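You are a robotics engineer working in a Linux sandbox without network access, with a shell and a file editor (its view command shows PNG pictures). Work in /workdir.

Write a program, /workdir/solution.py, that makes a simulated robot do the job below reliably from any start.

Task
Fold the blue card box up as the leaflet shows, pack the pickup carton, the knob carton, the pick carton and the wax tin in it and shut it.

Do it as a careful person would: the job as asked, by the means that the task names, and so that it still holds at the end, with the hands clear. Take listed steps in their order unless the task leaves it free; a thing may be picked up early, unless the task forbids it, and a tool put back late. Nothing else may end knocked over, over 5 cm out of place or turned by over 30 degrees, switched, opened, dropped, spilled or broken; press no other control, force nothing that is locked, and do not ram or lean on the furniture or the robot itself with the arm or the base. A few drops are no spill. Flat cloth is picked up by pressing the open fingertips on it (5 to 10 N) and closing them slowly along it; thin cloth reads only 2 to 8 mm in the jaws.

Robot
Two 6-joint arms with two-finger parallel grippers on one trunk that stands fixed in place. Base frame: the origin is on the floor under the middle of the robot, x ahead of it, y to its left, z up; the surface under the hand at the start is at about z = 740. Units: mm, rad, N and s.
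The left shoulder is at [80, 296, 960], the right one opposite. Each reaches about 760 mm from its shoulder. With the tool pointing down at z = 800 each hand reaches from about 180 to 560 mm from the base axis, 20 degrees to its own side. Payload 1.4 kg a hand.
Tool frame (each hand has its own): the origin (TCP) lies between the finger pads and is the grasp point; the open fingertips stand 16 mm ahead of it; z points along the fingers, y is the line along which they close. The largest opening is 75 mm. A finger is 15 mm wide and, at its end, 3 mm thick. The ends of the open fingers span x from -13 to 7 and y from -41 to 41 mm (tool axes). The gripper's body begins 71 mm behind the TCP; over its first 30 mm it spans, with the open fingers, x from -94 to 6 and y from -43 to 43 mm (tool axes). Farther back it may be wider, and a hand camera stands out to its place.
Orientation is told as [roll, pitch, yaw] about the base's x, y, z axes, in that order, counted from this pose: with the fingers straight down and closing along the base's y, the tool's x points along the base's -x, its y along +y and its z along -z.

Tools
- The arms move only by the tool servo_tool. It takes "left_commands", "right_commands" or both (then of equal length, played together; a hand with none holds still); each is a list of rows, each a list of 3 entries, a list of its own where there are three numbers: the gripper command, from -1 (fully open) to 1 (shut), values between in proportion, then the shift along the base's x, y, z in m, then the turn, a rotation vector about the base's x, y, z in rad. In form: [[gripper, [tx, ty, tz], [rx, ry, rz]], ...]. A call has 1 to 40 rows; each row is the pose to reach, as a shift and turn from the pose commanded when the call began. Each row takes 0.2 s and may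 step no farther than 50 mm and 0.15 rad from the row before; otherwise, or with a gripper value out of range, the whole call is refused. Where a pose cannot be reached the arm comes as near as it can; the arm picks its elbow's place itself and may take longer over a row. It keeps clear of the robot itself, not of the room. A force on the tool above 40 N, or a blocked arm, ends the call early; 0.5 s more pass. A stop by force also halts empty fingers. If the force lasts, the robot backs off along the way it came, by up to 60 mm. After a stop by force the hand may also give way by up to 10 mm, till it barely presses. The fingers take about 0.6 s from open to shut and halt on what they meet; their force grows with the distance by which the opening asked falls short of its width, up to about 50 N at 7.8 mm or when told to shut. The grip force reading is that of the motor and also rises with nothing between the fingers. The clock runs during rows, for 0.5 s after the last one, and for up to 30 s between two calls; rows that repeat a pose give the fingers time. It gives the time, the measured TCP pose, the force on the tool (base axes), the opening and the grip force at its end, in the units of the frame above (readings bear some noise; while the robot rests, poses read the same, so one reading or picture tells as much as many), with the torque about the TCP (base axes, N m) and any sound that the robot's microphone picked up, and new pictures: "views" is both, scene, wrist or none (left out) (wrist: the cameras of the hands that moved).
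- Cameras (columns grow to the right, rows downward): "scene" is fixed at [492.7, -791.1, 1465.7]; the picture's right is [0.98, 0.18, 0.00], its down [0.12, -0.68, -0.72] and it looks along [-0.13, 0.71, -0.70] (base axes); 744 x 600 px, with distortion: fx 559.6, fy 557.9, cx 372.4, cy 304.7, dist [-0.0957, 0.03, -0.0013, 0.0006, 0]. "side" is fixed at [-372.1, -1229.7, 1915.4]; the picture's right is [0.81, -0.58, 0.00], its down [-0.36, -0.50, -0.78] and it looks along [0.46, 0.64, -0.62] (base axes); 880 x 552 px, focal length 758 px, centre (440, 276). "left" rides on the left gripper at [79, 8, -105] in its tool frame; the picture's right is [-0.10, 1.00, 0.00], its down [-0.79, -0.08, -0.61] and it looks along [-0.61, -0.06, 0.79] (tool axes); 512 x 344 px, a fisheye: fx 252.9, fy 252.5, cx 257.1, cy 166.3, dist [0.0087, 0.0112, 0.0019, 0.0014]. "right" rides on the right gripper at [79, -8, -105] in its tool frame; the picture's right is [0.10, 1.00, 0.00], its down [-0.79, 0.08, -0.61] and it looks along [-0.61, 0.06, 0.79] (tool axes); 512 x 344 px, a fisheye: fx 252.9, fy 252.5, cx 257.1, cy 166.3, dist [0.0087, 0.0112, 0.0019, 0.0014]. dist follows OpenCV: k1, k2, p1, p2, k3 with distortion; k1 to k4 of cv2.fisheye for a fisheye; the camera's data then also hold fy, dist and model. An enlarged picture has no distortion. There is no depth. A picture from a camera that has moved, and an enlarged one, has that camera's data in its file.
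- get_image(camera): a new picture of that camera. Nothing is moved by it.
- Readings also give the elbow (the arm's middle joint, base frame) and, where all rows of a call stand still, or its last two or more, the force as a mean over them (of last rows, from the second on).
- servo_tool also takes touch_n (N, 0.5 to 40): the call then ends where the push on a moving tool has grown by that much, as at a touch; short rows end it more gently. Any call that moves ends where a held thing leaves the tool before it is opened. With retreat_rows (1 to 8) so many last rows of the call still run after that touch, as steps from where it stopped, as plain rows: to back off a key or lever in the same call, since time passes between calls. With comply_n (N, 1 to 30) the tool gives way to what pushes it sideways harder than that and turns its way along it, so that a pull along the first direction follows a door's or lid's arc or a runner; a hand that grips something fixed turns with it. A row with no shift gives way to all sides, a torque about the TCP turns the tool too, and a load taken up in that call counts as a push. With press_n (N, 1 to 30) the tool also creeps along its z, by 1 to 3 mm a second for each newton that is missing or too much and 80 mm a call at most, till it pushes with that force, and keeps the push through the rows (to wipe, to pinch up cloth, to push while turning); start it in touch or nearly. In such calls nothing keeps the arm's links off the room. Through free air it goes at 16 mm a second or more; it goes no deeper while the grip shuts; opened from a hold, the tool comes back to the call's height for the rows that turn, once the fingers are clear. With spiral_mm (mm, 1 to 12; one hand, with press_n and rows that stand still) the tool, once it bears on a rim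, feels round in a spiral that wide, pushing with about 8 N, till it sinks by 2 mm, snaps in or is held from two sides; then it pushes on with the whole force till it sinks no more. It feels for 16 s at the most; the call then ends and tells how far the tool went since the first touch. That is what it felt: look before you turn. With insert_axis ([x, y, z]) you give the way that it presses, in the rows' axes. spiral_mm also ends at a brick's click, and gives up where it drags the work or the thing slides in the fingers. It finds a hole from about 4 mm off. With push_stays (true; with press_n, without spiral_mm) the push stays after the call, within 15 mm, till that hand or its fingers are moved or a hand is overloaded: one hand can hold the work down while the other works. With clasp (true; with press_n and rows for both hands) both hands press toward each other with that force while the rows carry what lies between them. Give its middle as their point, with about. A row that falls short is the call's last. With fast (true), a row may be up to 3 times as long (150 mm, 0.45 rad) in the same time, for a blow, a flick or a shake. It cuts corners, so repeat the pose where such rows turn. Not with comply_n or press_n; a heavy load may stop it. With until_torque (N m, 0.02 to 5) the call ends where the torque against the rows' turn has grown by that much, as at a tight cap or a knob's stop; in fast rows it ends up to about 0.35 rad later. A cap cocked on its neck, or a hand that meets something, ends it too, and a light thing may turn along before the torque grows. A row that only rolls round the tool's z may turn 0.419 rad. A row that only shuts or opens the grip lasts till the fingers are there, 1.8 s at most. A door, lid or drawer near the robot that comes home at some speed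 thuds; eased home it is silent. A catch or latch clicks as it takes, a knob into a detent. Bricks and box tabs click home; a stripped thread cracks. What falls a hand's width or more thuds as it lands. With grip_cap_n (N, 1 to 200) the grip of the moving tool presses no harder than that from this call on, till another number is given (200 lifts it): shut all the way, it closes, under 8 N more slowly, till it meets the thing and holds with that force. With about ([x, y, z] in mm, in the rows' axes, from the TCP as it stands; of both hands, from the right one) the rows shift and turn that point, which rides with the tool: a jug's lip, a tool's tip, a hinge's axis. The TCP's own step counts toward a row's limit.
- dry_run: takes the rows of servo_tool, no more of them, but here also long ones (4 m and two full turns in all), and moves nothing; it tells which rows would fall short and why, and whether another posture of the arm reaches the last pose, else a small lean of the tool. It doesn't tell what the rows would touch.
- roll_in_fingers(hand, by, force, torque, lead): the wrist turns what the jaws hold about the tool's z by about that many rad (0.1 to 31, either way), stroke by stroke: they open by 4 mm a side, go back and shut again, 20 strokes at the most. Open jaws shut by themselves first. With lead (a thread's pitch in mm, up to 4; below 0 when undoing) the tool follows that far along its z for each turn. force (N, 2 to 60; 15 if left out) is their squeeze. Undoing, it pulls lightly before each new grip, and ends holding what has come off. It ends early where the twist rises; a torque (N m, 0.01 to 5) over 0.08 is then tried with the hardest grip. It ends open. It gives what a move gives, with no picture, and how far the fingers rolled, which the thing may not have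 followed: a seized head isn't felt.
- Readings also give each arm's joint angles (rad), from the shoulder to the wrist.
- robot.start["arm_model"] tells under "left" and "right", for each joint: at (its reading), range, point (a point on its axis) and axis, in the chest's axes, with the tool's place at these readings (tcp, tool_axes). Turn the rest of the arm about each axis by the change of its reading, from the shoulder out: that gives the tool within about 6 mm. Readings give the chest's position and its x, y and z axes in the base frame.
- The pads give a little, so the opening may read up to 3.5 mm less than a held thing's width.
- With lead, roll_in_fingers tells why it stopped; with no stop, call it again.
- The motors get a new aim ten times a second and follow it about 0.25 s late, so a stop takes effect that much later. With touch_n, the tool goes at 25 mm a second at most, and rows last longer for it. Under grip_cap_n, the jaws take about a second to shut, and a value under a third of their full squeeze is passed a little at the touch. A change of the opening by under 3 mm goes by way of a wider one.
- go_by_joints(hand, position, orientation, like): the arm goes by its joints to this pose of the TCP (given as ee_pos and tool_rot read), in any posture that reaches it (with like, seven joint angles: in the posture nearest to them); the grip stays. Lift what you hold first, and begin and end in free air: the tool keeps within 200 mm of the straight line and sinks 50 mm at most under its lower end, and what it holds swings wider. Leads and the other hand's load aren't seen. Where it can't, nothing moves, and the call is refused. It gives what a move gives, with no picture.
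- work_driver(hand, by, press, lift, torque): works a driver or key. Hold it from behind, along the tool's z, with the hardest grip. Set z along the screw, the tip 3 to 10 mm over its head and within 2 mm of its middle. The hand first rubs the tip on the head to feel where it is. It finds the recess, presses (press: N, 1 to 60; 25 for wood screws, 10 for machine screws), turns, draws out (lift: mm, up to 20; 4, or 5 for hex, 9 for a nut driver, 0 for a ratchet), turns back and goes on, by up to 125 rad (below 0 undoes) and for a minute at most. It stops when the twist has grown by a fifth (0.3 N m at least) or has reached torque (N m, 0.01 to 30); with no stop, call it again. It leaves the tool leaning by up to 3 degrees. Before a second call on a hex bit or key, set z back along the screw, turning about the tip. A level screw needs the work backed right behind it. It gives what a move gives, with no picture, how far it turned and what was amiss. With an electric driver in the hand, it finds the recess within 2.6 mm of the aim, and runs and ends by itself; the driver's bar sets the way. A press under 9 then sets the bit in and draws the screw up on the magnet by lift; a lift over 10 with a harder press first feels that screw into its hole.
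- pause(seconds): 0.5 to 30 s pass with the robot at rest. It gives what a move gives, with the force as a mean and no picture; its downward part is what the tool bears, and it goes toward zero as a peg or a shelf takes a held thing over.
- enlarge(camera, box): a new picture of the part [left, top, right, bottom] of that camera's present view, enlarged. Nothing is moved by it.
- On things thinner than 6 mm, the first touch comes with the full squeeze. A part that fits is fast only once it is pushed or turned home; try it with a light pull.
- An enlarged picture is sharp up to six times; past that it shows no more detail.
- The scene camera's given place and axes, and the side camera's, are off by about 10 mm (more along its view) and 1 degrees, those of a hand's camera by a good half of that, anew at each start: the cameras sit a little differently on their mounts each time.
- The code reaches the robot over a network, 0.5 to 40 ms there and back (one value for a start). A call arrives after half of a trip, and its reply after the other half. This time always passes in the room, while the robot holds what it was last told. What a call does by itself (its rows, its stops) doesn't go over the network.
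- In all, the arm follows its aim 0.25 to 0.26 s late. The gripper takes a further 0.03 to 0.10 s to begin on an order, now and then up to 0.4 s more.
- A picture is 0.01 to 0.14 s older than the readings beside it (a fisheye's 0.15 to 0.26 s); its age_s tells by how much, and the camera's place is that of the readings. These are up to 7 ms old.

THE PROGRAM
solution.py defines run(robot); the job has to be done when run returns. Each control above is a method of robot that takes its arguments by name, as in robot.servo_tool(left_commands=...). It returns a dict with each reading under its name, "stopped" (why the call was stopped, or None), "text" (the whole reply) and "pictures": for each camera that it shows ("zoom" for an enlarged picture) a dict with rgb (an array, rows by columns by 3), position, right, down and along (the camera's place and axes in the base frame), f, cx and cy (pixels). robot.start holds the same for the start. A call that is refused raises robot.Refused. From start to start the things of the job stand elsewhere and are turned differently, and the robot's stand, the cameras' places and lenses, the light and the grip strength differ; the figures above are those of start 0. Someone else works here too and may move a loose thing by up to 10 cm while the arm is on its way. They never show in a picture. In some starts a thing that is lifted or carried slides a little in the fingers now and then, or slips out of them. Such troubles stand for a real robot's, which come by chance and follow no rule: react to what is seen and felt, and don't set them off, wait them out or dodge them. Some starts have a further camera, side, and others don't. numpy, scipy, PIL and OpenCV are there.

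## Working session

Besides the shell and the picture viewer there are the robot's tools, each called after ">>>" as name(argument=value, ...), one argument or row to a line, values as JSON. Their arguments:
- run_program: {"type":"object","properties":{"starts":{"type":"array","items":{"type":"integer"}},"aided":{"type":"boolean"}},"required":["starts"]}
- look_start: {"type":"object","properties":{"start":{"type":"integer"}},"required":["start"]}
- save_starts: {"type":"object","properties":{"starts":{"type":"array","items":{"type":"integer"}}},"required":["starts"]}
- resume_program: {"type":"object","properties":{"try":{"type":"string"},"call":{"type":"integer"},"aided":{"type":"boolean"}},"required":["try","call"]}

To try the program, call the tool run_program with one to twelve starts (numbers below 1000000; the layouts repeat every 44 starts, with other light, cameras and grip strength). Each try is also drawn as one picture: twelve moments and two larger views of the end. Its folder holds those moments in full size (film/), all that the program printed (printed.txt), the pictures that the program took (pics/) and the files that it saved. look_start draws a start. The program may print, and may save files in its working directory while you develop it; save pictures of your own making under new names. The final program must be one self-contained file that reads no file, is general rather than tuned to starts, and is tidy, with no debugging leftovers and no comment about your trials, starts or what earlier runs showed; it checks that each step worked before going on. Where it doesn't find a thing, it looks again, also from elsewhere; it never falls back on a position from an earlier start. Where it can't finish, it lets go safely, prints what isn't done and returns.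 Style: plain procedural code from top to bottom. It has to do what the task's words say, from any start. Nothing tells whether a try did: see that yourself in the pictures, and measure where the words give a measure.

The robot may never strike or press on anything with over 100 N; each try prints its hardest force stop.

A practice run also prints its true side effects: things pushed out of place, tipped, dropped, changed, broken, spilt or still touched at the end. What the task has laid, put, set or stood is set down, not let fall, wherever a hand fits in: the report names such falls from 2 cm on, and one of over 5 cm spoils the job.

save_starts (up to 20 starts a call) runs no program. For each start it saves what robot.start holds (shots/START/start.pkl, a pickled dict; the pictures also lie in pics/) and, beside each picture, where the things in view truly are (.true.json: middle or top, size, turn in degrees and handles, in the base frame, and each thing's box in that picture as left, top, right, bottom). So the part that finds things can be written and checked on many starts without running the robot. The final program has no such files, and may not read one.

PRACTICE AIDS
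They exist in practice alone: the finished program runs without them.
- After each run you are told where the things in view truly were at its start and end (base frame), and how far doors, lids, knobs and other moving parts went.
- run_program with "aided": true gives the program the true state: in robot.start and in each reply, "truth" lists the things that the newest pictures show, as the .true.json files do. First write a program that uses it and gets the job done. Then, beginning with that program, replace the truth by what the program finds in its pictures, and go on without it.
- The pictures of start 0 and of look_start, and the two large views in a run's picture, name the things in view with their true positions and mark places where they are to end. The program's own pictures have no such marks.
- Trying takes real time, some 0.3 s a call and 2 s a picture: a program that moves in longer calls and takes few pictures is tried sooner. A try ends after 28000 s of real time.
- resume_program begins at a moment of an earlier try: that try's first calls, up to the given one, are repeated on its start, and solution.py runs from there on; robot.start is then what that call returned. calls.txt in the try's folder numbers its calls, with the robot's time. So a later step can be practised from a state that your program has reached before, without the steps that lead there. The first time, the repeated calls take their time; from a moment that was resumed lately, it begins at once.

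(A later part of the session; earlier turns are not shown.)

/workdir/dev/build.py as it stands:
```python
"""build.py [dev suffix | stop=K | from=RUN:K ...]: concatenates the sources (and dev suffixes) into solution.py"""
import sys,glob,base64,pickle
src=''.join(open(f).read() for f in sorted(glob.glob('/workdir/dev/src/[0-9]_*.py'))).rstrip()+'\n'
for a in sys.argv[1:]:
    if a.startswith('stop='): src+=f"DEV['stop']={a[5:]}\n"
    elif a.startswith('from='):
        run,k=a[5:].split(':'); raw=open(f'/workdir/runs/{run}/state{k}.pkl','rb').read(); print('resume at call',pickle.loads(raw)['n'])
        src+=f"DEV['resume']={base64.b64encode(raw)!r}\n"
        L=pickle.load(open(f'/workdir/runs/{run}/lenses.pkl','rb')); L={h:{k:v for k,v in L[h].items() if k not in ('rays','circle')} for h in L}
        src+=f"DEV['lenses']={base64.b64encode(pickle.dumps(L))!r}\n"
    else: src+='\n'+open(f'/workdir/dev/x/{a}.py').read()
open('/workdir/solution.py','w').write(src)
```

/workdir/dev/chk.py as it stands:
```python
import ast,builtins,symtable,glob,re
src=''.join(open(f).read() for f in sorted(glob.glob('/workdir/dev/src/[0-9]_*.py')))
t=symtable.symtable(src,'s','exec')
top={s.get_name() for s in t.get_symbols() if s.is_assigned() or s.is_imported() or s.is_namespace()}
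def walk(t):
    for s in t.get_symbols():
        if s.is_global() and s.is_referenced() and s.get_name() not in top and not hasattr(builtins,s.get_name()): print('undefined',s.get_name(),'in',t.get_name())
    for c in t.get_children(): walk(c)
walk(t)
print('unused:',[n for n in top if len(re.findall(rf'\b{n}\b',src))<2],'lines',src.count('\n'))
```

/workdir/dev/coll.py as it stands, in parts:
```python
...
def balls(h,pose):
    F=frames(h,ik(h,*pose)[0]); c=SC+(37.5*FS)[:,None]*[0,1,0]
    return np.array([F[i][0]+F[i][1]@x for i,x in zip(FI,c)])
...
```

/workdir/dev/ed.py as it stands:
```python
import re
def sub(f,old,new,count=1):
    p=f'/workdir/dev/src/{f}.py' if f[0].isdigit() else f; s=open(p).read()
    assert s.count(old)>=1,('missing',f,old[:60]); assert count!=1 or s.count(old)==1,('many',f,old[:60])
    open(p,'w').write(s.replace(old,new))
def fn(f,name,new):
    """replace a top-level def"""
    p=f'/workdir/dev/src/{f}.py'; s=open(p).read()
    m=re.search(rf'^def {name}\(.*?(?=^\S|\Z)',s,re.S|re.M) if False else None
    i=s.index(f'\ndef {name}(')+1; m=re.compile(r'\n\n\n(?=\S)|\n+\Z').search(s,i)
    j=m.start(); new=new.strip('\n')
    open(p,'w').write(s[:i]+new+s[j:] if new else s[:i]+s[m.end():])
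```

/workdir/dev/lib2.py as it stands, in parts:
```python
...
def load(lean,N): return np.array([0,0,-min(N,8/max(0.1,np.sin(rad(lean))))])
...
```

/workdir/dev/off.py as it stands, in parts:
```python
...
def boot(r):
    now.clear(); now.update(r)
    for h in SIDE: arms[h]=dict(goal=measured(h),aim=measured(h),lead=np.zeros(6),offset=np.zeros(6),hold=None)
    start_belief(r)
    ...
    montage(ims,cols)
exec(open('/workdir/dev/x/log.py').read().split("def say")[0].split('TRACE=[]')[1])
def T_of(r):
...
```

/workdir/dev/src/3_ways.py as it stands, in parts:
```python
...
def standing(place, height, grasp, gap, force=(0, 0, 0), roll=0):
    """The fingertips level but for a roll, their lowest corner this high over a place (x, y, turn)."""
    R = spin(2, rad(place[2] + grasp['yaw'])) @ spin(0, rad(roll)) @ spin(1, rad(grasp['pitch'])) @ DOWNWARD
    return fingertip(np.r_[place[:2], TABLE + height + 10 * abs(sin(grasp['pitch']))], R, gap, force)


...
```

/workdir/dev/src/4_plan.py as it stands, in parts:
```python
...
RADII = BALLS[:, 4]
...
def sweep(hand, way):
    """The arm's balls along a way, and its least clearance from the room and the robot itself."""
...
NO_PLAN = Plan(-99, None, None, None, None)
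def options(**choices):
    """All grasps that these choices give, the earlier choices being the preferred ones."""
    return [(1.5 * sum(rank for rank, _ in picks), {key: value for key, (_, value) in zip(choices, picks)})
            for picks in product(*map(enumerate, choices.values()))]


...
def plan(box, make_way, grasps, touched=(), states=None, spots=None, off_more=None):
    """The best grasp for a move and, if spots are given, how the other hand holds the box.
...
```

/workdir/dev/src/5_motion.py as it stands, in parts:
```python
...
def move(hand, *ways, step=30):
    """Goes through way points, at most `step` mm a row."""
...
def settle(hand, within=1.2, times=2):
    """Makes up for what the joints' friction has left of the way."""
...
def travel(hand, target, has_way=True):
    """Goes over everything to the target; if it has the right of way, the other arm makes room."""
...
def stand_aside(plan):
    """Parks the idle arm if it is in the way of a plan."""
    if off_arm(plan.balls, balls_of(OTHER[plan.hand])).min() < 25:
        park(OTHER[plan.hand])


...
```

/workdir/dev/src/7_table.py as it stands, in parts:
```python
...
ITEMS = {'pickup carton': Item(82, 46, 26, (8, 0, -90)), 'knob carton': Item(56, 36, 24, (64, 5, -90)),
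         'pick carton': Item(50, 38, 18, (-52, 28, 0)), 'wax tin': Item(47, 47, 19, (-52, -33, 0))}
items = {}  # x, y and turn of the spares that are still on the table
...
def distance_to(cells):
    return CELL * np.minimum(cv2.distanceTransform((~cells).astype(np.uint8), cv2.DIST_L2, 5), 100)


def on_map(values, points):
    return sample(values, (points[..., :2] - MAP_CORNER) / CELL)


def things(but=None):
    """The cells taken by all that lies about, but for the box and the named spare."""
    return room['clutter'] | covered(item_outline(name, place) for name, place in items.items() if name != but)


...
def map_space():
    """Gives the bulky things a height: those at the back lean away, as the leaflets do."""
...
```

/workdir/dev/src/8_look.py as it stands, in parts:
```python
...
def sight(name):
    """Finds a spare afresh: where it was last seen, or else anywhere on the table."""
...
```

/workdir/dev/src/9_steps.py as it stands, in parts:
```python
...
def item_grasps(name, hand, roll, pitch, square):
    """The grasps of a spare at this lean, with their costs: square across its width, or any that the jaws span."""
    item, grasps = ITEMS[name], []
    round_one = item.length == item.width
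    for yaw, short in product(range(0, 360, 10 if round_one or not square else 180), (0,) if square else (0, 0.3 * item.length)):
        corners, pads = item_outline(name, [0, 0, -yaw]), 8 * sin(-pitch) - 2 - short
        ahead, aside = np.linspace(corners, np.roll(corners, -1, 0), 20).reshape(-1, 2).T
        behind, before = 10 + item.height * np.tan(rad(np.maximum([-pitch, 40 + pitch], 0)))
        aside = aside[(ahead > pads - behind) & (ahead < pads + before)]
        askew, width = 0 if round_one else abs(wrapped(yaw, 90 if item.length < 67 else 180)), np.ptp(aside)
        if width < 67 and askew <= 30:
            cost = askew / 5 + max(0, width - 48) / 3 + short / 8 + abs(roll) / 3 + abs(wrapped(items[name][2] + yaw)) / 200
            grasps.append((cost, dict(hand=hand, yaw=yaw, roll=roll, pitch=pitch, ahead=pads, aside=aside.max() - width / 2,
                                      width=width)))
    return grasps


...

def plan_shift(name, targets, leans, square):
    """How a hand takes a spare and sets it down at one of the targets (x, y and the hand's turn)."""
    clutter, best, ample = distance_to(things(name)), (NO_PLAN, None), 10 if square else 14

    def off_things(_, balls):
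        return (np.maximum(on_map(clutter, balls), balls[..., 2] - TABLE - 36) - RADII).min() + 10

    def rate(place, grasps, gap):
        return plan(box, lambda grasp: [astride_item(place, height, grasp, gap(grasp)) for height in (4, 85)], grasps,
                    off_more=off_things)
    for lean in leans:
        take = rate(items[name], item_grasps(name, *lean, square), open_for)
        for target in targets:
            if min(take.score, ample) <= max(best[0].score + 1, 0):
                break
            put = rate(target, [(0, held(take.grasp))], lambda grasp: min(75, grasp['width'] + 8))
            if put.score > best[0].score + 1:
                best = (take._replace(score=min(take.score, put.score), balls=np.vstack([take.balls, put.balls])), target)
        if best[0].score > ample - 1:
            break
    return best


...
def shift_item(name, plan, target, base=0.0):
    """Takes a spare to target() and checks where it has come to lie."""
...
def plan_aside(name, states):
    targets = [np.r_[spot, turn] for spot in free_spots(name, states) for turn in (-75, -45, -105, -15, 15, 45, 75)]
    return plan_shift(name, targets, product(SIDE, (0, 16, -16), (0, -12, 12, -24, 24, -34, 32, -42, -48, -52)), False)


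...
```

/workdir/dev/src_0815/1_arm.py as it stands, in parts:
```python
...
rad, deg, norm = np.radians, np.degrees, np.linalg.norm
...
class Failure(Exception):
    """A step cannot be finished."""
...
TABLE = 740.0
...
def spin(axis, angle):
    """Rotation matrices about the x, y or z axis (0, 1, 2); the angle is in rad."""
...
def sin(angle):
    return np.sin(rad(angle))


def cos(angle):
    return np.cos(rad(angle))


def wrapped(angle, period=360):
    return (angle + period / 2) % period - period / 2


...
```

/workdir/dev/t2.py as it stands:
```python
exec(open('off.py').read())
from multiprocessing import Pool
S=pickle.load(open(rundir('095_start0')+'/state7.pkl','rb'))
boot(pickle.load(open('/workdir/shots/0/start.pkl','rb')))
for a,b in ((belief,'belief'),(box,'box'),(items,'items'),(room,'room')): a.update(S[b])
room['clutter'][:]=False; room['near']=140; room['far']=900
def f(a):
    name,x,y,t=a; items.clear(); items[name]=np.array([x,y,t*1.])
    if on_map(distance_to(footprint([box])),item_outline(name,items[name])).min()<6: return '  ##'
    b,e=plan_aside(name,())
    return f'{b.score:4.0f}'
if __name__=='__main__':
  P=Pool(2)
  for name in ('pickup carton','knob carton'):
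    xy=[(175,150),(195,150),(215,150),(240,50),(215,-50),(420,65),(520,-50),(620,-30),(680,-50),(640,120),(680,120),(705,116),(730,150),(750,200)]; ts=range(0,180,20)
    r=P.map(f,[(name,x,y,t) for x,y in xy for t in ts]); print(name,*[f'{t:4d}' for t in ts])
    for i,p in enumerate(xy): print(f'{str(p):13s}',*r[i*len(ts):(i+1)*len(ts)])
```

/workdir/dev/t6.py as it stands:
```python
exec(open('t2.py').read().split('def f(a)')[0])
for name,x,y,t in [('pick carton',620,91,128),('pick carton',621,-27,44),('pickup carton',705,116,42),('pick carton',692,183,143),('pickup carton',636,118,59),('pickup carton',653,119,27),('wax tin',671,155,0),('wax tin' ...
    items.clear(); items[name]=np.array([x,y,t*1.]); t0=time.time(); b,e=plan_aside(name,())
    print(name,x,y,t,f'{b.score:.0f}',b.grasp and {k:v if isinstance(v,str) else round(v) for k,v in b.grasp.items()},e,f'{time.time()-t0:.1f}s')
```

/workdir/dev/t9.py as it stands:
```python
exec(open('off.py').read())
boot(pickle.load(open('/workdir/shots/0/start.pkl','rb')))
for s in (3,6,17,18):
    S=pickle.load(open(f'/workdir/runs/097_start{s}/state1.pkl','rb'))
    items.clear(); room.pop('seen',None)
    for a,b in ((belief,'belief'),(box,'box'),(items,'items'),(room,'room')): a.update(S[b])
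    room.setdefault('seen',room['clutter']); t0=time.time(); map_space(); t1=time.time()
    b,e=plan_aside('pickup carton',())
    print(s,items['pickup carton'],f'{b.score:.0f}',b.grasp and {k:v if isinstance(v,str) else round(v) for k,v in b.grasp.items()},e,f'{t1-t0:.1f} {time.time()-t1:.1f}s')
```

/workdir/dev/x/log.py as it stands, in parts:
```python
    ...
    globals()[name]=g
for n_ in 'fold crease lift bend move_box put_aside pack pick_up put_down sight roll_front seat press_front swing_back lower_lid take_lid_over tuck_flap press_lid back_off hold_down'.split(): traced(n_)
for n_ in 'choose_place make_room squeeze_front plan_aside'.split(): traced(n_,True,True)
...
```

>>> run_program(
  starts=[3,18,8,11],
  aided=true,
)

```text
start 3: the program ran to its end; ended at 89 s after 50 calls; force stops 0; side effects: none; picture: runs/099_start3/film.png
truly, at the start (base frame, mm): blue card box middle [419.0, -141.0, 741.0], turned -172.0 degrees; pickup carton middle [705.0, 116.0, 753.0], turned 42.0 degrees; blue card box inside top [419.0, -143.0, 743.0], turned -172.0 degrees; knob carton middle [550.0, 100.0, 752.0], turned -147.0 degrees; pick carton middle [442.0, 144.0, 749.0], turned -76.0 degrees; wax tin middle [535.0, 191.0, 749.0], turned 53.0 degrees; red thumb nut middle [453.0, 470.0, 813.0], turned -90.0 degrees; white spacer middle [453.0, 470.0, 802.0], turned -93.0 degrees; blue card box right side middle [292.0, -160.0, 741.0], turned to -0.0 degrees (shut 90.0, open 0.0); crank middle [453.0, 435.0, 805.0], turned -90.0 degrees; blue card box right front ear middle [277.0, -53.0, 741.0], turned to -0.0 degrees (shut 90.0, open 0.0); rusty roller middle [453.0, 470.0, 778.0], turned -90.0 degrees; blue card box right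 back ear middle [308.0, -266.0, 741.0], turned to 0.0 degrees (shut 90.0, open 0.0); small black nut middle [476.0, 503.0, 779.0], turned -90.0 degrees; blue card box front wall middle [403.0, -34.0, 741.0], turned to -0.0 degrees (shut 90.0, open 0.0); brass guide roller middle [476.0, 503.0, 767.0], turned -90.0 degrees
truly, at the end (base frame, mm): blue card box middle [419.0, -141.0, 741.0], turned -172.0 degrees; pickup carton middle [731.0, 89.0, 753.0], turned 37.0 degrees; blue card box inside top [419.0, -143.0, 743.0], turned -172.0 degrees; knob carton middle [555.0, 97.0, 752.0], turned -147.0 degrees; pick carton middle [442.0, 144.0, 749.0], turned -76.0 degrees; wax tin middle [535.0, 191.0, 749.0], turned 53.0 degrees; blue card box inner wall middle [395.0, 24.0, 741.0], turned to 0.0 degrees (shut 90.0, open 0.0); blue card box left front ear middle [530.0, -17.0, 741.0], turned to -0.0 degrees (shut 90.0, open 0.0); blue card box wall top middle [399.0, -5.0, 741.0], turned to 0.0 degrees (shut 90.0, open 0.0); blue card box right side middle [292.0, -160.0, 741.0], turned to -0.0 degrees (shut 90.0, open 0.0); blue card box right back ear middle [308.0, -266.0, 741.0], turned to 0.0 degrees (shut 90.0, open 0.0); blue card box front wall middle [403.0, -34.0, 741.0], turned to -0.0 degrees (shut 90.0, open 0.0); new roller middle [438.0, 310.0, 758.0], turned -70.0 degrees; blue card box back wall middle [434.0, -248.0, 741.0], turned to -0.0 degrees (shut 90.0, open 0.0); blue card box right front ear middle [277.0, -53.0, 741.0], turned to -0.0 degrees (shut 90.0, open 0.0); blue card box right lid wing middle [333.0, -370.0, 741.0], turned to 0.0 degrees (shut 90.0, open 0.0)
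truly, parts that move: blue card box right side turns from 90 (shut) to 0 (open) degrees: -0 at the start, -0 to -0 on the way, -0 at the end; blue card box right front ear turns from 90 (shut) to 0 (open) degrees: -0 at the start, -0 to -0 on the way, -0 at the end; blue card box right back ear turns from 90 (shut) to 0 (open) degrees: 0 at the start, 0 to 0 on the way, 0 at the end; blue card box front wall turns from 90 (shut) to 0 (open) degrees: -0 at the start, -0 to -0 on the way, -0 at the end; blue card box right lid wing turns from 90 (shut) to 0 (open) degrees: 0 at the start, 0 to 0 on the way, 0 at the end; blue card box lid flap turns from 90 (shut) to 0 (open) degrees: -0 at the start, -0 to -0 on the way, -0 at the end; blue card box lid turns from 90 (shut) to 0 (open) degrees: -0 at the start, -0 to -0 on the way, -0 at the end; blue card box back wall turns from 90 (shut) to 0 (open) degrees: -0 at the start, -0 to -0 on the way, -0 at the end
FAILED in 1 the pickup carton is out of reach

start 18: the program ran to its end; ended at 97 s after 48 calls; force stops 0; side effects: none; picture: runs/099_start18/film.png
truly, at the start (base frame, mm): blue card box middle [385.0, -188.0, 741.0], turned 160.0 degrees; pickup carton middle [690.0, 140.0, 753.0], turned 120.0 degrees; blue card box inside top [385.0, -189.0, 743.0], turned 160.0 degrees; knob carton middle [508.0, 188.0, 752.0], turned -8.0 degrees; pick carton middle [275.0, 32.0, 749.0], turned -143.0 degrees; wax tin middle [384.0, 171.0, 749.0], turned -45.0 degrees; new roller middle [388.0, 260.0, 758.0], turned -70.0 degrees; blue card box right side middle [265.0, -144.0, 741.0], turned to -0.0 degrees (shut 90.0, open 0.0); crank middle [403.0, 385.0, 805.0], turned -90.0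 degrees; blue card box right front ear middle [301.0, -43.0, 741.0], turned to -0.0 degrees (shut 90.0, open 0.0); blue card box front wall middle [422.0, -86.0, 741.0], turned to -0.0 degrees (shut 90.0, open 0.0); blue card box wall top middle [432.0, -58.0, 741.0], turned to 0.0 degrees (shut 90.0, open 0.0); red thumb nut middle [403.0, 420.0, 813.0], turned -90.0 degrees; small black nut middle [426.0, 387.0, 779.0], turned -90.0 degrees; white spacer middle [403.0, 420.0, 802.0], turned -93.0 degrees; blue card box right back ear middle [228.0, -245.0, 741.0], turned to 0.0 degrees (shut 90.0, open 0.0)
truly, at the end (base frame, mm): blue card box middle [385.0, -188.0, 741.0], turned 160.0 degrees; pickup carton middle [305.0, 223.0, 753.0], turned 106.0 degrees; blue card box inside top [385.0, -189.0, 743.0], turned 160.0 degrees; knob carton middle [508.0, 188.0, 752.0], turned -8.0 degrees; pick carton middle [275.0, 32.0, 749.0], turned -143.0 degrees; wax tin middle [384.0, 171.0, 749.0], turned -45.0 degrees; red thumb nut middle [403.0, 420.0, 813.0], turned -90.0 degrees; white spacer middle [403.0, 420.0, 802.0], turned -93.0 degrees; crank middle [403.0, 385.0, 805.0], turned -90.0 degrees; blue card box lid middle [313.0, -386.0, 741.0], turned to -0.0 degrees (shut 90.0, open 0.0); rusty roller middle [403.0, 420.0, 778.0], turned -90.0 degrees; blue card box lid flap middle [280.0, -479.0, 741.0], turned to -0.0 degrees (shut 90.0, open 0.0); small black nut middle [426.0, 387.0, 779.0], turned -90.0 degrees; blue card box right lid wing middle [202.0, -350.0, 741.0], turned to 0.0 degrees (shut 90.0, open 0.0); small black nut middle [426.0, 453.0, 779.0], turned -90.0 degrees; brass guide roller middle [426.0, 387.0, 767.0], turned -90.0 degrees
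truly, parts that move: blue card box right side turns from 90 (shut) to 0 (open) degrees: -0 at the start, -0 to -0 on the way, -0 at the end; blue card box right front ear turns from 90 (shut) to 0 (open) degrees: -0 at the start, -0 to -0 on the way, -0 at the end; blue card box front wall turns from 90 (shut) to 0 (open) degrees: -0 at the start, -0 to -0 on the way, -0 at the end; blue card box wall top turns from 90 (shut) to 0 (open) degrees: 0 at the start, 0 to 0 on the way, 0 at the end; blue card box right back ear turns from 90 (shut) to 0 (open) degrees: 0 at the start, 0 to 0 on the way, 0 at the end; blue card box lid flap turns from 90 (shut) to 0 (open) degrees: -0 at the start, -0 to -0 on the way, -0 at the end; blue card box lid turns from 90 (shut) to 0 (open) degrees: -0 at the start, -0 to -0 on the way, -0 at the end; blue card box left back ear turns from 90 (shut) to 0 (open) degrees: 0 at the start, 0 to 0 on the way, 0 at the end
reached 2

start 8: the program ran to its end; ended at 117 s after 68 calls; force stops 0; side effects: none; picture: runs/099_start8/film.png
truly, at the start (base frame, mm): blue card box middle [444.0, -45.0, 741.0], turned 179.0 degrees; pickup carton middle [653.0, 119.0, 753.0], turned -153.0 degrees; blue card box inside top [444.0, -47.0, 743.0], turned 179.0 degrees; knob carton middle [536.0, 224.0, 752.0], turned 38.0 degrees; pick carton middle [364.0, 236.0, 749.0], turned -68.0 degrees; wax tin middle [642.0, 273.0, 749.0], turned 25.0 degrees; blue card box right side middle [316.0, -42.0, 741.0], turned to -0.0 degrees (shut 90.0, open 0.0); blue card box right back ear middle [314.0, -150.0, 741.0], turned to 0.0 degrees (shut 90.0, open 0.0); blue card box back wall middle [442.0, -153.0, 741.0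], turned to 0.0 degrees (shut 90.0, open 0.0); blue card box right front ear middle [319.0, 65.0, 741.0], turned to -0.0 degrees (shut 90.0, open 0.0); blue card box right lid wing middle [322.0, -257.0, 741.0], turned to 0.0 degrees (shut 90.0, open 0.0); new roller middle [388.0, 360.0, 758.0], turned -70.0 degrees; blue card box front wall middle [447.0, 63.0, 741.0], turned to -0.0 degrees (shut 90.0, open 0.0); blue card box inner wall middle [448.0, 123.0, 741.0], turned to 0.0 degrees (shut 90.0, open 0.0); blue card box lid middle [440.0, -256.0, 741.0], turned to -0.0 degrees (shut 90.0, open 0.0); blue card box wall top middle [448.0, 93.0, 741.0], turned to 0.0 degrees (shut 90.0, open 0.0)
truly, at the end (base frame, mm): blue card box middle [444.0, -45.0, 741.0], turned 179.0 degrees; pickup carton middle [502.0, 329.0, 753.0], turned 174.0 degrees; blue card box inside top [444.0, -47.0, 743.0], turned 179.0 degrees; knob carton middle [536.0, 224.0, 752.0], turned 38.0 degrees; pick carton middle [364.0, 236.0, 749.0], turned -68.0 degrees; wax tin middle [516.0, 410.0, 749.0], turned 40.0 degrees; crank middle [403.0, 485.0, 805.0], turned -90.0 degrees; red thumb nut middle [403.0, 520.0, 813.0], turned -90.0 degrees; white spacer middle [403.0, 520.0, 802.0], turned -93.0 degrees; new roller middle [388.0, 360.0, 758.0], turned -70.0 degrees; small black nut middle [426.0, 487.0, 779.0], turned -90.0 degrees; rusty roller middle [403.0, 520.0, 778.0], turned -90.0 degrees; brass guide roller middle [426.0, 487.0, 767.0], turned -90.0 degrees; gold dome knob middle [323.0, -559.0, 749.0], turned -90.0 degrees; blue card box right lid wing middle [322.0, -257.0, 741.0], turned to 0.0 degrees (shut 90.0, open 0.0); blue card box lid flap middle [438.0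, -355.0, 741.0], turned to -0.0 degrees (shut 90.0, open 0.0)
truly, parts that move: blue card box right side turns from 90 (shut) to 0 (open) degrees: -0 at the start, -0 to -0 on the way, -0 at the end; blue card box right back ear turns from 90 (shut) to 0 (open) degrees: 0 at the start, 0 to 0 on the way, 0 at the end; blue card box back wall turns from 90 (shut) to 0 (open) degrees: 0 at the start, 0 to 0 on the way, 0 at the end; blue card box right front ear turns from 90 (shut) to 0 (open) degrees: -0 at the start, -0 to -0 on the way, -0 at the end; blue card box right lid wing turns from 90 (shut) to 0 (open) degrees: 0 at the start, 0 to 0 on the way, 0 at the end; blue card box front wall turns from 90 (shut) to 0 (open) degrees: -0 at the start, -0 to -0 on the way, -0 at the end; blue card box inner wall turns from 90 (shut) to 0 (open) degrees: 0 at the start, 0 to 0 on the way, 0 at the end; blue card box lid turns from 90 (shut) to 0 (open) degrees: -0 at the start, -0 to -0 on the way, -0 at the end
reached 2

start 11: the program ran to its end; ended at 93 s after 48 calls; force stops 0; side effects: none; picture: runs/099_start11/film.png
truly, at the start (base frame, mm): blue card box middle [463.0, -170.0, 741.0], turned 174.0 degrees; pickup carton middle [560.0, 206.0, 753.0], turned 104.0 degrees; blue card box inside top [462.0, -171.0, 743.0], turned 174.0 degrees; knob carton middle [650.0, 250.0, 752.0], turned 37.0 degrees; pick carton middle [480.0, 153.0, 749.0], turned 61.0 degrees; wax tin middle [291.0, 78.0, 749.0], turned 70.0 degrees; red thumb nut middle [403.0, 520.0, 813.0], turned -90.0 degrees; white spacer middle [403.0, 520.0, 802.0], turned -93.0 degrees; crank middle [403.0, 485.0, 805.0], turned -90.0 degrees; blue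 card box right front ear middle [347.0, -49.0, 741.0], turned to -0.0 degrees (shut 90.0, open 0.0); rusty roller middle [403.0, 520.0, 778.0], turned -90.0 degrees; blue card box right side middle [335.0, -156.0, 741.0], turned to -0.0 degrees (shut 90.0, open 0.0); small black nut middle [426.0, 553.0, 779.0], turned -90.0 degrees; brass guide roller middle [426.0, 487.0, 767.0], turned -90.0 degrees; brass guide roller middle [426.0, 553.0, 767.0], turned -90.0 degrees; new roller middle [388.0, 360.0, 758.0], turned -70.0 degrees
truly, at the end (base frame, mm): blue card box middle [463.0, -170.0, 741.0], turned 174.0 degrees; pickup carton middle [560.0, 206.0, 753.0], turned 104.0 degrees; blue card box inside top [462.0, -171.0, 743.0], turned 174.0 degrees; knob carton middle [528.0, 313.0, 752.0], turned -2.0 degrees; pick carton middle [480.0, 153.0, 749.0], turned 61.0 degrees; wax tin middle [291.0, 78.0, 749.0], turned 70.0 degrees; crank middle [403.0, 485.0, 805.0], turned -90.0 degrees; red thumb nut middle [403.0, 520.0, 813.0], turned -90.0 degrees; blue card box right lid wing middle [323.0, -371.0, 741.0], turned to 0.0 degrees (shut 90.0, open 0.0); white spacer middle [403.0, 520.0, 802.0], turned -93.0 degrees; new roller middle [388.0, 360.0, 758.0], turned -70.0 degrees; small black nut middle [426.0, 487.0, 779.0], turned -90.0 degrees; rusty roller middle [403.0, 520.0, 778.0], turned -90.0 degrees; brass guide roller middle [426.0, 487.0, 767.0], turned -90.0 degrees; gold dome knob middle [323.0, -559.0, 749.0], turned -90.0 degrees; blue card box right back ear middle [324.0, -263.0, 741.0], turned to 0.0 degrees (shut 90.0, open 0.0)
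truly, parts that move: blue card box right front ear turns from 90 (shut) to 0 (open) degrees: -0 at the start, -0 to -0 on the way, -0 at the end; blue card box right side turns from 90 (shut) to 0 (open) degrees: -0 at the start, -0 to -0 on the way, -0 at the end; blue card box right lid wing turns from 90 (shut) to 0 (open) degrees: 0 at the start, 0 to 0 on the way, 0 at the end; blue card box lid flap turns from 90 (shut) to 0 (open) degrees: -0 at the start, -0 to -0 on the way, -0 at the end; blue card box lid turns from 90 (shut) to 0 (open) degrees: -0 at the start, -0 to -0 on the way, -0 at the end; blue card box back wall turns from 90 (shut) to 0 (open) degrees: -0 at the start, -0 to -0 on the way, -0 at the end; blue card box right back ear turns from 90 (shut) to 0 (open) degrees: 0 at the start, 0 to 0 on the way, 0 at the end; blue card box left lid wing turns from 90 (shut) to 0 (open) degrees: 0 at the start, 0 to 0 on the way, 0 at the end
reached 2
```

```bash
cd /workdir/dev; for s in 3 18 8 11; do echo "== $s"; cat ../runs/099_start$s/log.txt | sed 's/np.float64(\([-0-9]*\)[.0-9e-]*)/\1/g' | cut -c1-150 | tail -n +14 | head -40; done
```

```text
== 3
  27    55 room 280.0 pickup[710. 106.  44.] knob c[551.  88.  30.] pick c[444. 136. 105.] wax ti[545. 185.  44.]
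  27    55 == 1 far cpu 9
  27    55 put_aside pickup carton
  27    55   plan_aside -> P(5 {hand: left, yaw: 340, roll: -16, pitch: -52, ahead: -20, aside: -8, width: 55} None) [544. 288. -15.] 1s
  27    55  pick_up pickup carton {hand: left, yaw: 340, roll: -16, pitch: -52, ahead: -20, aside: -8, width: 55}
  27    55   sight pickup carton
  29    64    look#13l ok 61/61 413(-6) -148(-7) 7(-1)
  29    64    item pickup carton 0.90 [712. 104.  37.] [705. 116. 753.  42.]
  38    76   !! Setback the fingers did not close on the pickup carton
  38    76 back_off
  44    82 put_aside pickup carton
  44    82   plan_aside -> P(4 {hand: left, yaw: 350, roll: -16, pitch: -52, ahead: -20, aside: -4, width: 51} None) [544. 288. -15.] 1s
  44    82  pick_up pickup carton {hand: left, yaw: 350, roll: -16, pitch: -52, ahead: -20, aside: -4, width: 51}
  44    82   sight pickup carton
  46    85    look#14l ok 58/58 414(-5) -148(-7) 7(-1)
  46    85    item pickup carton 0.89 [740.  77.  31.] [731.  89. 753.  37.]
  46    85   !! Setback the pickup carton has been moved
  46    85 back_off
  50    89 put_aside pickup carton
  50    89   plan_aside -> P(-99 None None) None 1s
  50    89  !! Failure the pickup carton is out of reach
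== 18
  27    57 room 232.0 pickup[690. 141. 120.] knob c[510. 189. 171.] pick c[273.  29.  37.] wax ti[384. 172.  33.]
  27    57 == 1 far cpu 9
  27    57 put_aside pickup carton
  27    57   plan_aside -> P(4 {hand: left, yaw: 200, roll: 0, pitch: -52, ahead: 4, aside: 3, width: 63} None) [300. 232. -75.] 1s
  27    57  pick_up pickup carton {hand: left, yaw: 200, roll: 0, pitch: -52, ahead: 4, aside: 3, width: 63}
  27    57   sight pickup carton
  29    65    look#13l ok 38/38 381(-4) -190(-2) -20(-0)
  29    65    item pickup carton 0.93 [691. 136. 118.] [690. 140. 753. 120.]
  36    74  put_down {hand: left, yaw: 200, roll: 0, pitch: -52, ahead: 4, aside: 3, width: 63} . 0
  44    86  sight pickup carton
  46    91   look#14l ok 54/56 381(-4) -190(-2) -20(-0)
  46    91   item pickup carton 0.95 [304. 222. 105.] [305. 223. 753. 106.]
  46    91 after pickup carton [304. 222. 105.] [305. 223. 753. 106.]
== 8
  27    55 room 228.0 pickup[645. 106.  25.] knob c[543. 216.  36.] pick c[367. 234. 112.] wax ti[650. 256.  -4.]
  27    55 == 1 far cpu 9
  27    55 put_aside pickup carton
  27    55   plan_aside -> P(17 {hand: left, yaw: 350, roll: 0, pitch: -42, ahead: -21, aside: -4, width: 50} None) [512. 316. -15.] 0s
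  27    55  pick_up pickup carton {hand: left, yaw: 350, roll: 0, pitch: -42, ahead: -21, aside: -4, width: 50}
  27    55   sight pickup carton
  29    63    look#13l ok 78/78 436(-8) -54(-9) -3(-2)
  29    63    item pickup carton 0.91 [655. 102.  23.] [ 653.  119.  753. -153.]
  36    72  put_down {hand: left, yaw: 350, roll: 0, pitch: -42, ahead: -21, aside: -4, width: 50} . 0
  44    82  sight pickup carton
  46    85   look#14l ok 51/52 436(-8) -54(-9) -3(-2)
  46    85   item pickup carton 0.94 [508. 317.  -7.] [502. 329. 753. 174.]
  46    85 after pickup carton [508. 317.  -7.] [502. 329. 753. 174.]
  46    85 put_aside wax tin
  46    85   plan_aside -> P(15 {hand: left, yaw: 30, roll: 0, pitch: -34, ahead: -11, aside: 0, width: 47} None) [528. 404.  45.] 0s
  46    85  pick_up wax tin {hand: left, yaw: 30, roll: 0, pitch: -34, ahead: -11, aside: 0, width: 47}
  46    85   sight wax tin
  48    88    look#15l ok 56/57 436(-8) -54(-9) -3(-2)
  48    88    item wax tin 0.88 [652. 258.  -7.] [642. 273. 749.  25.]
  56    98  put_down {hand: left, yaw: 30, roll: 0, pitch: -34, ahead: -11, aside: 0, width: 47} . 0
  64   108  sight wax tin
  66   111   look#16l ok 39/39 436(-8) -53(-8) -3(-2)
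  66   111   item wax tin 0.91 [526. 399.  32.] [516. 410. 749.  40.]
  66   111 after wax tin [526. 399.  32.] [516. 410. 749.  40.]
== 11
  27    58 room 240.0 pickup[574. 201.  97.] knob c[668. 245.  36.] pick c[492. 156.  61.] wax ti[298.  77.   6.]
  27    58 == 1 far cpu 9
  27    58 put_aside knob carton
  27    58   plan_aside -> P(14 {hand: left, yaw: 330, roll: 0, pitch: -34, ahead: -14, aside: -5, width: 48} None) [536. 304. -15.] 0s
  27    58  pick_up knob carton {hand: left, yaw: 330, roll: 0, pitch: -34, ahead: -14, aside: -5, width: 48}
  27    58   sight knob carton
  29    65    look#13l ok 47/47 467(+4) -176(-6) -7(-1)
  29    65    item knob carton 0.97 [665. 239.  37.] [650. 250. 752.  37.]
  36    74  put_down {hand: left, yaw: 330, roll: 0, pitch: -34, ahead: -14, aside: -5, width: 48} . 0
  44    84  sight knob carton
  46    87   look#14l ok 32/34 467(+4) -176(-6) -7(-1)
  46    87   item knob carton 0.93 [542. 305.  -2.] [528. 313. 752.  -2.]
  46    87 after knob carton [542. 305.  -2.] [528. 313. 752.  -2.]
```

```bash
cd /workdir/dev; python3 - <<'E'
exec(open('ed.py').read())
sub('9_steps',"""        askew, width = 0 if round_one else abs(wrapped(yaw, 90 if item.length < 67 else 180)), np.ptp(aside)
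        if width < 67 and askew <= 30:
            cost = askew / 5 +""","""        askew, width = 0 if round_one else wrapped(yaw, 90 if item.length < 67 else 180), np.ptp(aside)
        slant = abs(sin(roll) * cos(pitch) * cos(askew) - sin(askew) * sin(pitch))  # more, and a finger rides up on the spare
        if width < 67 and abs(askew) <= 30 and slant < 0.31:
            cost = abs(askew) / 5 +""")
fn('9_steps','put_aside','''
def turn_item(name):
    """Pushes the far end of a carton that lies across the arm's reach, so that it points more at the arm."""
    item, place = ITEMS[name], items[name]
    radial = deg(np.arctan2(place[1] - 300, place[0] - 60))
    off = wrapped(place[2] - radial, 180)
    pivot = place - spin(2, rad(radial + off)) @ [0.3 * item.length, 0, place[2] - radial]

    def way(grasp):
        return [standing(pivot + spin(2, rad(radial + off - np.sign(off) * grasp['turn'] * share))
                         @ [0.64 * item.length, np.sign(off) * (item.width / 2 + clear), 0], height, grasp, 0)
                for share, clear, height in ((0, 22, 70), (0, 22, 7), (0, 4, 7), (0.5, 4, 7), (1, 4, 7), (1, 20, 7), (1, 20, 70))]
    best = plan(box, way, options(hand=('left',), turn=(40, 30, 20, 12), yaw=(0,), pitch=(-34, -42, -48, -52)))
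    if best.score < 0 or abs(off) < 25 or item.length == item.width:
        raise Failure(f'the {name} is out of reach')
    stand_aside(best)
    travel('left', way(best.grasp)[0])
    move('left', way(best.grasp)[1], step=12)
    settle('left')
    move('left', *way(best.grasp)[2:], step=6)
    sight(name)


def put_aside(name, states=()):
    """Moves a spare to a free spot within easy reach."""
    for _ in range(4):
        best, target = plan_aside(name, states)
        if best.score >= 0:
            return shift_item(name, best, lambda: target)
        turn_item(name)
    raise Failure(f'the {name} is out of reach')
''')
sub('x/log.py',"put_aside pack ","put_aside turn_item pack ")
E
python3 - <<'E'
exec(open('/workdir/dev/off.py').read())
for a,r,p in ((-20,-16,-52),(20,0,-52),(10,16,-42),(-10,-16,-52),(20,-16,-52)):
    z=spin(2,rad(a))@spin(0,rad(r))@spin(1,rad(p))@[0,0,-1]; print(z[1].round(2), round(sin(r)*cos(p)*cos(a)-sin(a)*sin(p),2))
E
python3 t9.py; python3 t6.py 2>&1 | cut -c1-170
```

```text
-0.43 -0.43
0.27 0.27
0.32 0.32
-0.3 -0.3
0.11 0.11
3 [711.5 105.3  43.8] -99 None None 0.2 0.6s
6 [651.5 107.5  53.2] 11 {'hand': 'left', 'yaw': 350, 'roll': -16, 'pitch': -52, 'ahead': 4, 'aside': -2, 'width': 55} [348. 288. -75.] 0.2 0.6s
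17 [639.2 119.3  98.2] 14 {'hand': 'left', 'yaw': 180, 'roll': 16, 'pitch': -42, 'ahead': -21, 'aside': 0, 'width': 46} [364. 264. -75.] 0.1 0.2s
18 [690.  140.2 120. ] 5 {'hand': 'left', 'yaw': 200, 'roll': 0, 'pitch': -52, 'ahead': 4, 'aside': 4, 'width': 64} [296. 228. -75.] 0.2 0.7s
pick carton 620 91 128 18 {'hand': 'left', 'yaw': 190, 'roll': 0, 'pitch': -34, 'ahead': -13, 'aside': 2, 'width': 42} [528. 176. -75.] 0.2s
pick carton 621 -27 44 21 {'hand': 'left', 'yaw': 270, 'roll': 0, 'pitch': -48, 'ahead': 4, 'aside': 0, 'width': 50} [524. 172. -75.] 0.2s
pickup carton 705 116 42 4 {'hand': 'left', 'yaw': 350, 'roll': -16, 'pitch': -52, 'ahead': -20, 'aside': -4, 'width': 51} [528. 176. -75.] 0.6s
pick carton 692 183 143 17 {'hand': 'left', 'yaw': 200, 'roll': 0, 'pitch': -42, 'ahead': -12, 'aside': 4, 'width': 46} [536. 208. -75.] 0.2s
pickup carton 636 118 59 11 {'hand': 'left', 'yaw': 350, 'roll': -16, 'pitch': -52, 'ahead': 4, 'aside': -2, 'width': 55} [528. 176. -75.] 0.6s
pickup carton 653 119 27 17 {'hand': 'left', 'yaw': 350, 'roll': 0, 'pitch': -42, 'ahead': -21, 'aside': -4, 'width': 51} [528. 176. -75.] 0.1s
wax tin 671 155 0 22 {'hand': 'left', 'yaw': 0, 'roll': 0, 'pitch': -42, 'ahead': 3, 'aside': 0, 'width': 46} [532. 192. -75.] 0.3s
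wax tin 196 181 0 17 {'hand': 'left', 'yaw': 0, 'roll': 0, 'pitch': 12, 'ahead': -4, 'aside': 0, 'width': 46} [288. 180. -75.] 0.4s
wax tin 232 46 0 22 {'hand': 'left', 'yaw': 50, 'roll': 0, 'pitch': 12, 'ahead': -4, 'aside': 0, 'width': 47} [288. 172. -75.] 0.4s
pickup carton 632 100 101 13 {'hand': 'left', 'yaw': 200, 'roll': 0, 'pitch': -42, 'ahead': -21, 'aside': 8, 'width': 55} [528. 176. -75.] 0.1s
pickup carton 690 140 120 13 {'hand': 'left', 'yaw': 200, 'roll': 0, 'pitch': -48, 'ahead': -21, 'aside': 8, 'width': 55} [528. 176. -75.] 0.2s
knob carton 244 48 143 17 {'hand': 'left', 'yaw': 160, 'roll': 0, 'pitch': 0, 'ahead': -2, 'aside': 2, 'width': 50} [288. 172. -75.] 0.1s
knob carton 239 124 10 22 {'hand': 'left', 'yaw': 0, 'roll': 0, 'pitch': 12, 'ahead': -4, 'aside': 0, 'width': 36} [288. 172. -75.] 0.3s
pickup carton 640 120 70 -99 None None 0.6s
pickup carton 420 90 8 22 {'hand': 'left', 'yaw': 0, 'roll': 0, 'pitch': 0, 'ahead': -2, 'aside': 0, 'width': 46} [420. 172. -75.] 0.1s
pickup carton 200 150 90 -99 None None 1.4s
pickup carton 680 -50 100 -99 None None 0.6s
```

```bash
cd /workdir/dev; python3 - <<'E'
exec(open('ed.py').read())
sub('9_steps','''def plan_shift(name, targets, leans, square):
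    """How a hand takes a spare and sets it down at one of the targets (x, y and the hand's turn)."""
    clutter, best, ample = distance_to(things(name)), (NO_PLAN, None), 10 if square else 14

    def off_things(_, balls):
        return (np.maximum(on_map(clutter, balls), balls[..., 2] - TABLE - 36) - RADII).min() + 10
''','''def off_all_but(name):
    """Gives the clearance from all that lies about, but for this spare, as plan() takes it."""
    space = distance_to(things(name))
    return lambda _, balls: (np.maximum(on_map(space, balls), balls[..., 2] - TABLE - 36) - RADII).min() + 10


def plan_shift(name, targets, leans, square):
    """How a hand takes a spare and sets it down at one of the targets (x, y and the hand's turn)."""
    off_things, best, ample = off_all_but(name), (NO_PLAN, None), 10 if square else 14
''')
sub('9_steps',"pitch=(-34, -42, -48, -52)))","pitch=(-34, -42, -48, -52)),\n                off_more=off_all_but(name))")
E
python3 build.py log far; python3 chk.py
```

```text
unused: ['run'] lines 2575
```

>>> run_program(
  starts=[3,47],
  aided=true,
)

```text
start 3: the program ran to its end; ended at 59 s after 27 calls; force stops 0; side effects: none; picture: runs/100_start3/film.png
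truly, at the start (base frame, mm): blue card box middle [419.0, -141.0, 741.0], turned -172.0 degrees; pickup carton middle [705.0, 116.0, 753.0], turned 42.0 degrees; blue card box inside top [419.0, -143.0, 743.0], turned -172.0 degrees; knob carton middle [550.0, 100.0, 752.0], turned -147.0 degrees; pick carton middle [442.0, 144.0, 749.0], turned -76.0 degrees; wax tin middle [535.0, 191.0, 749.0], turned 53.0 degrees; red thumb nut middle [453.0, 470.0, 813.0], turned -90.0 degrees; white spacer middle [453.0, 470.0, 802.0], turned -93.0 degrees; blue card box right side middle [292.0, -160.0, 741.0], turned to -0.0 degrees (shut 90.0, open 0.0); crank middle [453.0, 435.0, 805.0], turned -90.0 degrees; blue card box right front ear middle [277.0, -53.0, 741.0], turned to -0.0 degrees (shut 90.0, open 0.0); rusty roller middle [453.0, 470.0, 778.0], turned -90.0 degrees; blue card box right back ear middle [308.0, -266.0, 741.0], turned to 0.0 degrees (shut 90.0, open 0.0); small black nut middle [476.0, 503.0, 779.0], turned -90.0 degrees; blue card box front wall middle [403.0, -34.0, 741.0], turned to -0.0 degrees (shut 90.0, open 0.0); brass guide roller middle [476.0, 503.0, 767.0], turned -90.0 degrees
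truly, at the end (base frame, mm): blue card box middle [419.0, -141.0, 741.0], turned -172.0 degrees; pickup carton middle [705.0, 116.0, 753.0], turned 42.0 degrees; blue card box inside top [419.0, -143.0, 743.0], turned -172.0 degrees; knob carton middle [550.0, 100.0, 752.0], turned -147.0 degrees; pick carton middle [442.0, 144.0, 749.0], turned -76.0 degrees; wax tin middle [535.0, 191.0, 749.0], turned 53.0 degrees; blue card box lid flap middle [463.0, -448.0, 741.0], turned to -0.0 degrees (shut 90.0, open 0.0); blue card box lid middle [449.0, -350.0, 741.0], turned to -0.0 degrees (shut 90.0, open 0.0); blue card box left lid wing middle [566.0, -337.0, 741.0], turned to 0.0 degrees (shut 90.0, open 0.0); blue card box right lid wing middle [333.0, -370.0, 741.0], turned to 0.0 degrees (shut 90.0, open 0.0); blue card box back wall middle [434.0, -248.0, 741.0], turned to -0.0 degrees (shut 90.0, open 0.0); tailpiece nut middle [433.0, -609.0, 747.0], turned -90.0 degrees; blue card box left back ear middle [561.0, -230.0, 741.0], turned to 0.0 degrees (shut 90.0, open 0.0); gold dome knob middle [373.0, -609.0, 749.0], turned -90.0 degrees; blue card box right back ear middle [308.0, -266.0, 741.0], turned to 0.0 degrees (shut 90.0, open 0.0); red thumb nut middle [453.0, 470.0, 813.0], turned -90.0 degrees
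truly, parts that move: blue card box right side turns from 90 (shut) to 0 (open) degrees: -0 at the start, -0 to -0 on the way, -0 at the end; blue card box right front ear turns from 90 (shut) to 0 (open) degrees: -0 at the start, -0 to -0 on the way, -0 at the end; blue card box right back ear turns from 90 (shut) to 0 (open) degrees: 0 at the start, 0 to 0 on the way, 0 at the end; blue card box front wall turns from 90 (shut) to 0 (open) degrees: -0 at the start, -0 to -0 on the way, -0 at the end; blue card box right lid wing turns from 90 (shut) to 0 (open) degrees: 0 at the start, 0 to 0 on the way, 0 at the end; blue card box lid flap turns from 90 (shut) to 0 (open) degrees: -0 at the start, -0 to -0 on the way, -0 at the end; blue card box lid turns from 90 (shut) to 0 (open) degrees: -0 at the start, -0 to -0 on the way, -0 at the end; blue card box back wall turns from 90 (shut) to 0 (open) degrees: -0 at the start, -0 to -0 on the way, -0 at the end
FAILED in 1 the pickup carton is out of reach

start 47: the program ran to its end; ended at 58 s after 27 calls; force stops 0; side effects: none; picture: runs/100_start47/film.png
truly, at the start (base frame, mm): blue card box middle [419.0, -141.0, 741.0], turned -172.0 degrees; pickup carton middle [705.0, 116.0, 753.0], turned 42.0 degrees; blue card box inside top [419.0, -143.0, 743.0], turned -172.0 degrees; knob carton middle [550.0, 99.0, 752.0], turned -148.0 degrees; pick carton middle [442.0, 144.0, 749.0], turned -76.0 degrees; wax tin middle [535.0, 191.0, 749.0], turned 53.0 degrees; blue card box right side middle [292.0, -160.0, 741.0], turned to -0.0 degrees (shut 90.0, open 0.0); blue card box right front ear middle [277.0, -53.0, 741.0], turned to -0.0 degrees (shut 90.0, open 0.0);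 blue card box right back ear middle [307.0, -266.0, 741.0], turned to 0.0 degrees (shut 90.0, open 0.0); blue card box front wall middle [403.0, -34.0, 741.0], turned to -0.0 degrees (shut 90.0, open 0.0); blue card box wall top middle [399.0, -5.0, 741.0], turned to 0.0 degrees (shut 90.0, open 0.0); blue card box back wall middle [434.0, -249.0, 741.0], turned to -0.0 degrees (shut 90.0, open 0.0); blue card box inner wall middle [395.0, 24.0, 741.0], turned to 0.0 degrees (shut 90.0, open 0.0); blue card box right lid wing middle [333.0, -371.0, 741.0], turned to 0.0 degrees (shut 90.0, open 0.0); blue card box left side middle [546.0, -123.0, 741.0], turned to -0.0 degrees (shut 90.0, open 0.0); blue card box left front ear middle [530.0, -17.0, 741.0], turned to -0.0 degrees (shut 90.0, open 0.0)
truly, at the end (base frame, mm): blue card box middle [419.0, -141.0, 741.0], turned -172.0 degrees; pickup carton middle [705.0, 116.0, 753.0], turned 42.0 degrees; blue card box inside top [419.0, -143.0, 743.0], turned -172.0 degrees; knob carton middle [550.0, 99.0, 752.0], turned -148.0 degrees; pick carton middle [442.0, 144.0, 749.0], turned -76.0 degrees; wax tin middle [535.0, 191.0, 749.0], turned 53.0 degrees; blue card box lid middle [449.0, -351.0, 741.0], turned to -0.0 degrees (shut 90.0, open 0.0); blue card box lid flap middle [463.0, -448.0, 741.0], turned to -0.0 degrees (shut 90.0, open 0.0); blue card box right lid wing middle [333.0, -371.0, 741.0], turned to 0.0 degrees (shut 90.0, open 0.0); blue card box left lid wing middle [566.0, -337.0, 741.0], turned to 0.0 degrees (shut 90.0, open 0.0); blue card box back wall middle [434.0, -249.0, 741.0], turned to -0.0 degrees (shut 90.0, open 0.0); blue card box right back ear middle [307.0, -266.0, 741.0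], turned to 0.0 degrees (shut 90.0, open 0.0); blue card box left back ear middle [561.0, -230.0, 741.0], turned to 0.0 degrees (shut 90.0, open 0.0); tailpiece nut middle [433.0, -609.0, 747.0], turned -90.0 degrees; gold dome knob middle [373.0, -609.0, 749.0], turned -90.0 degrees; red thumb nut middle [453.0, 470.0, 813.0], turned -90.0 degrees
truly, parts that move: blue card box right side turns from 90 (shut) to 0 (open) degrees: -0 at the start, -0 to -0 on the way, -0 at the end; blue card box right front ear turns from 90 (shut) to 0 (open) degrees: -0 at the start, -0 to -0 on the way, -0 at the end; blue card box right back ear turns from 90 (shut) to 0 (open) degrees: 0 at the start, 0 to 0 on the way, 0 at the end; blue card box front wall turns from 90 (shut) to 0 (open) degrees: -0 at the start, -0 to -0 on the way, -0 at the end; blue card box wall top turns from 90 (shut) to 0 (open) degrees: 0 at the start, 0 to 0 on the way, 0 at the end; blue card box back wall turns from 90 (shut) to 0 (open) degrees: -0 at the start, -0 to -0 on the way, -0 at the end; blue card box inner wall turns from 90 (shut) to 0 (open) degrees: 0 at the start, 0 to 0 on the way, 0 at the end; blue card box right lid wing turns from 90 (shut) to 0 (open) degrees: 0 at the start, 0 to 0 on the way, 0 at the end
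FAILED in 1 the pickup carton is out of reach
```

```bash
cd /workdir/dev; for s in 3 47; do echo "== $s"; cat ../runs/100_start$s/log.txt | sed 's/np.float64(\([-0-9]*\)[.0-9e-]*)/\1/g' | cut -c1-150 | tail -n +14 | head -40; done
```

```text
== 3
  27    59 room 280.0 pickup[710. 105.  44.] knob c[556.  92.  31.] pick c[444. 135. 105.] wax ti[544. 185.  10.]
  27    59 == 1 far cpu 9
  27    59 put_aside pickup carton
  27    59   plan_aside -> P(-99 None None) None 1s
  27    59  turn_item pickup carton
  27    59   !! Failure the pickup carton is out of reach
== 47
  27    58 room 280.0 pickup[711. 107.  45.] knob c[557.  92.  30.] pick c[447. 144. 100.] wax ti[544. 185.  37.]
  27    58 == 1 far cpu 9
  27    58 put_aside pickup carton
  27    58   plan_aside -> P(-99 None None) None 1s
  27    58  turn_item pickup carton
  27    58   !! Failure the pickup carton is out of reach
```

```bash
cd /workdir/dev; python3 - <<'E'
exec(open('ed.py').read())
sub('9_steps',"yaw=(0,), pitch=(-34, -42, -48, -52)),\n                off_more","yaw=(0, 15, -15, 30, -30),\n                                  pitch=(-34, -42, -48, -52)), off_more")
E
cat > t11.py <<'E'
exec(open('off.py').read())
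boot(pickle.load(open('/workdir/shots/0/start.pkl','rb')))
S=pickle.load(open(f'/workdir/runs/100_start3/state1.pkl','rb'))
for a,b in ((belief,'belief'),(box,'box'),(items,'items'),(room,'room')): a.update(S[b])
map_space(); _plan=plan
def plan(box,way,grasps,**k):
    for c,g in grasps:
        b,l=sweep('left',way(g)); m=k['off_more'](g,b)
        if l>-10: print(g,round(l),round(m))
    r=_plan(box,way,grasps,**k); print(r[:3]); raise SystemExit
turn_item('pickup carton')
E
python3 t11.py
```

```text
{'hand': 'left', 'turn': 20, 'yaw': 0, 'pitch': -52} 4 -5
{'hand': 'left', 'turn': 20, 'yaw': 15, 'pitch': -52} -2 -3
{'hand': 'left', 'turn': 20, 'yaw': -15, 'pitch': -52} -10 24
{'hand': 'left', 'turn': 12, 'yaw': 0, 'pitch': -48} -6 1
{'hand': 'left', 'turn': 12, 'yaw': 0, 'pitch': -52} 16 -5
{'hand': 'left', 'turn': 12, 'yaw': 15, 'pitch': -52} 11 -3
{'hand': 'left', 'turn': 12, 'yaw': -15, 'pitch': -52} 3 24
(np.float64(1.296869926414622), 'left', {'hand': 'left', 'turn': 12, 'yaw': -15, 'pitch': -52})
```

```bash
cd /workdir/dev; python3 build.py log far
```

```text
(no output)
```

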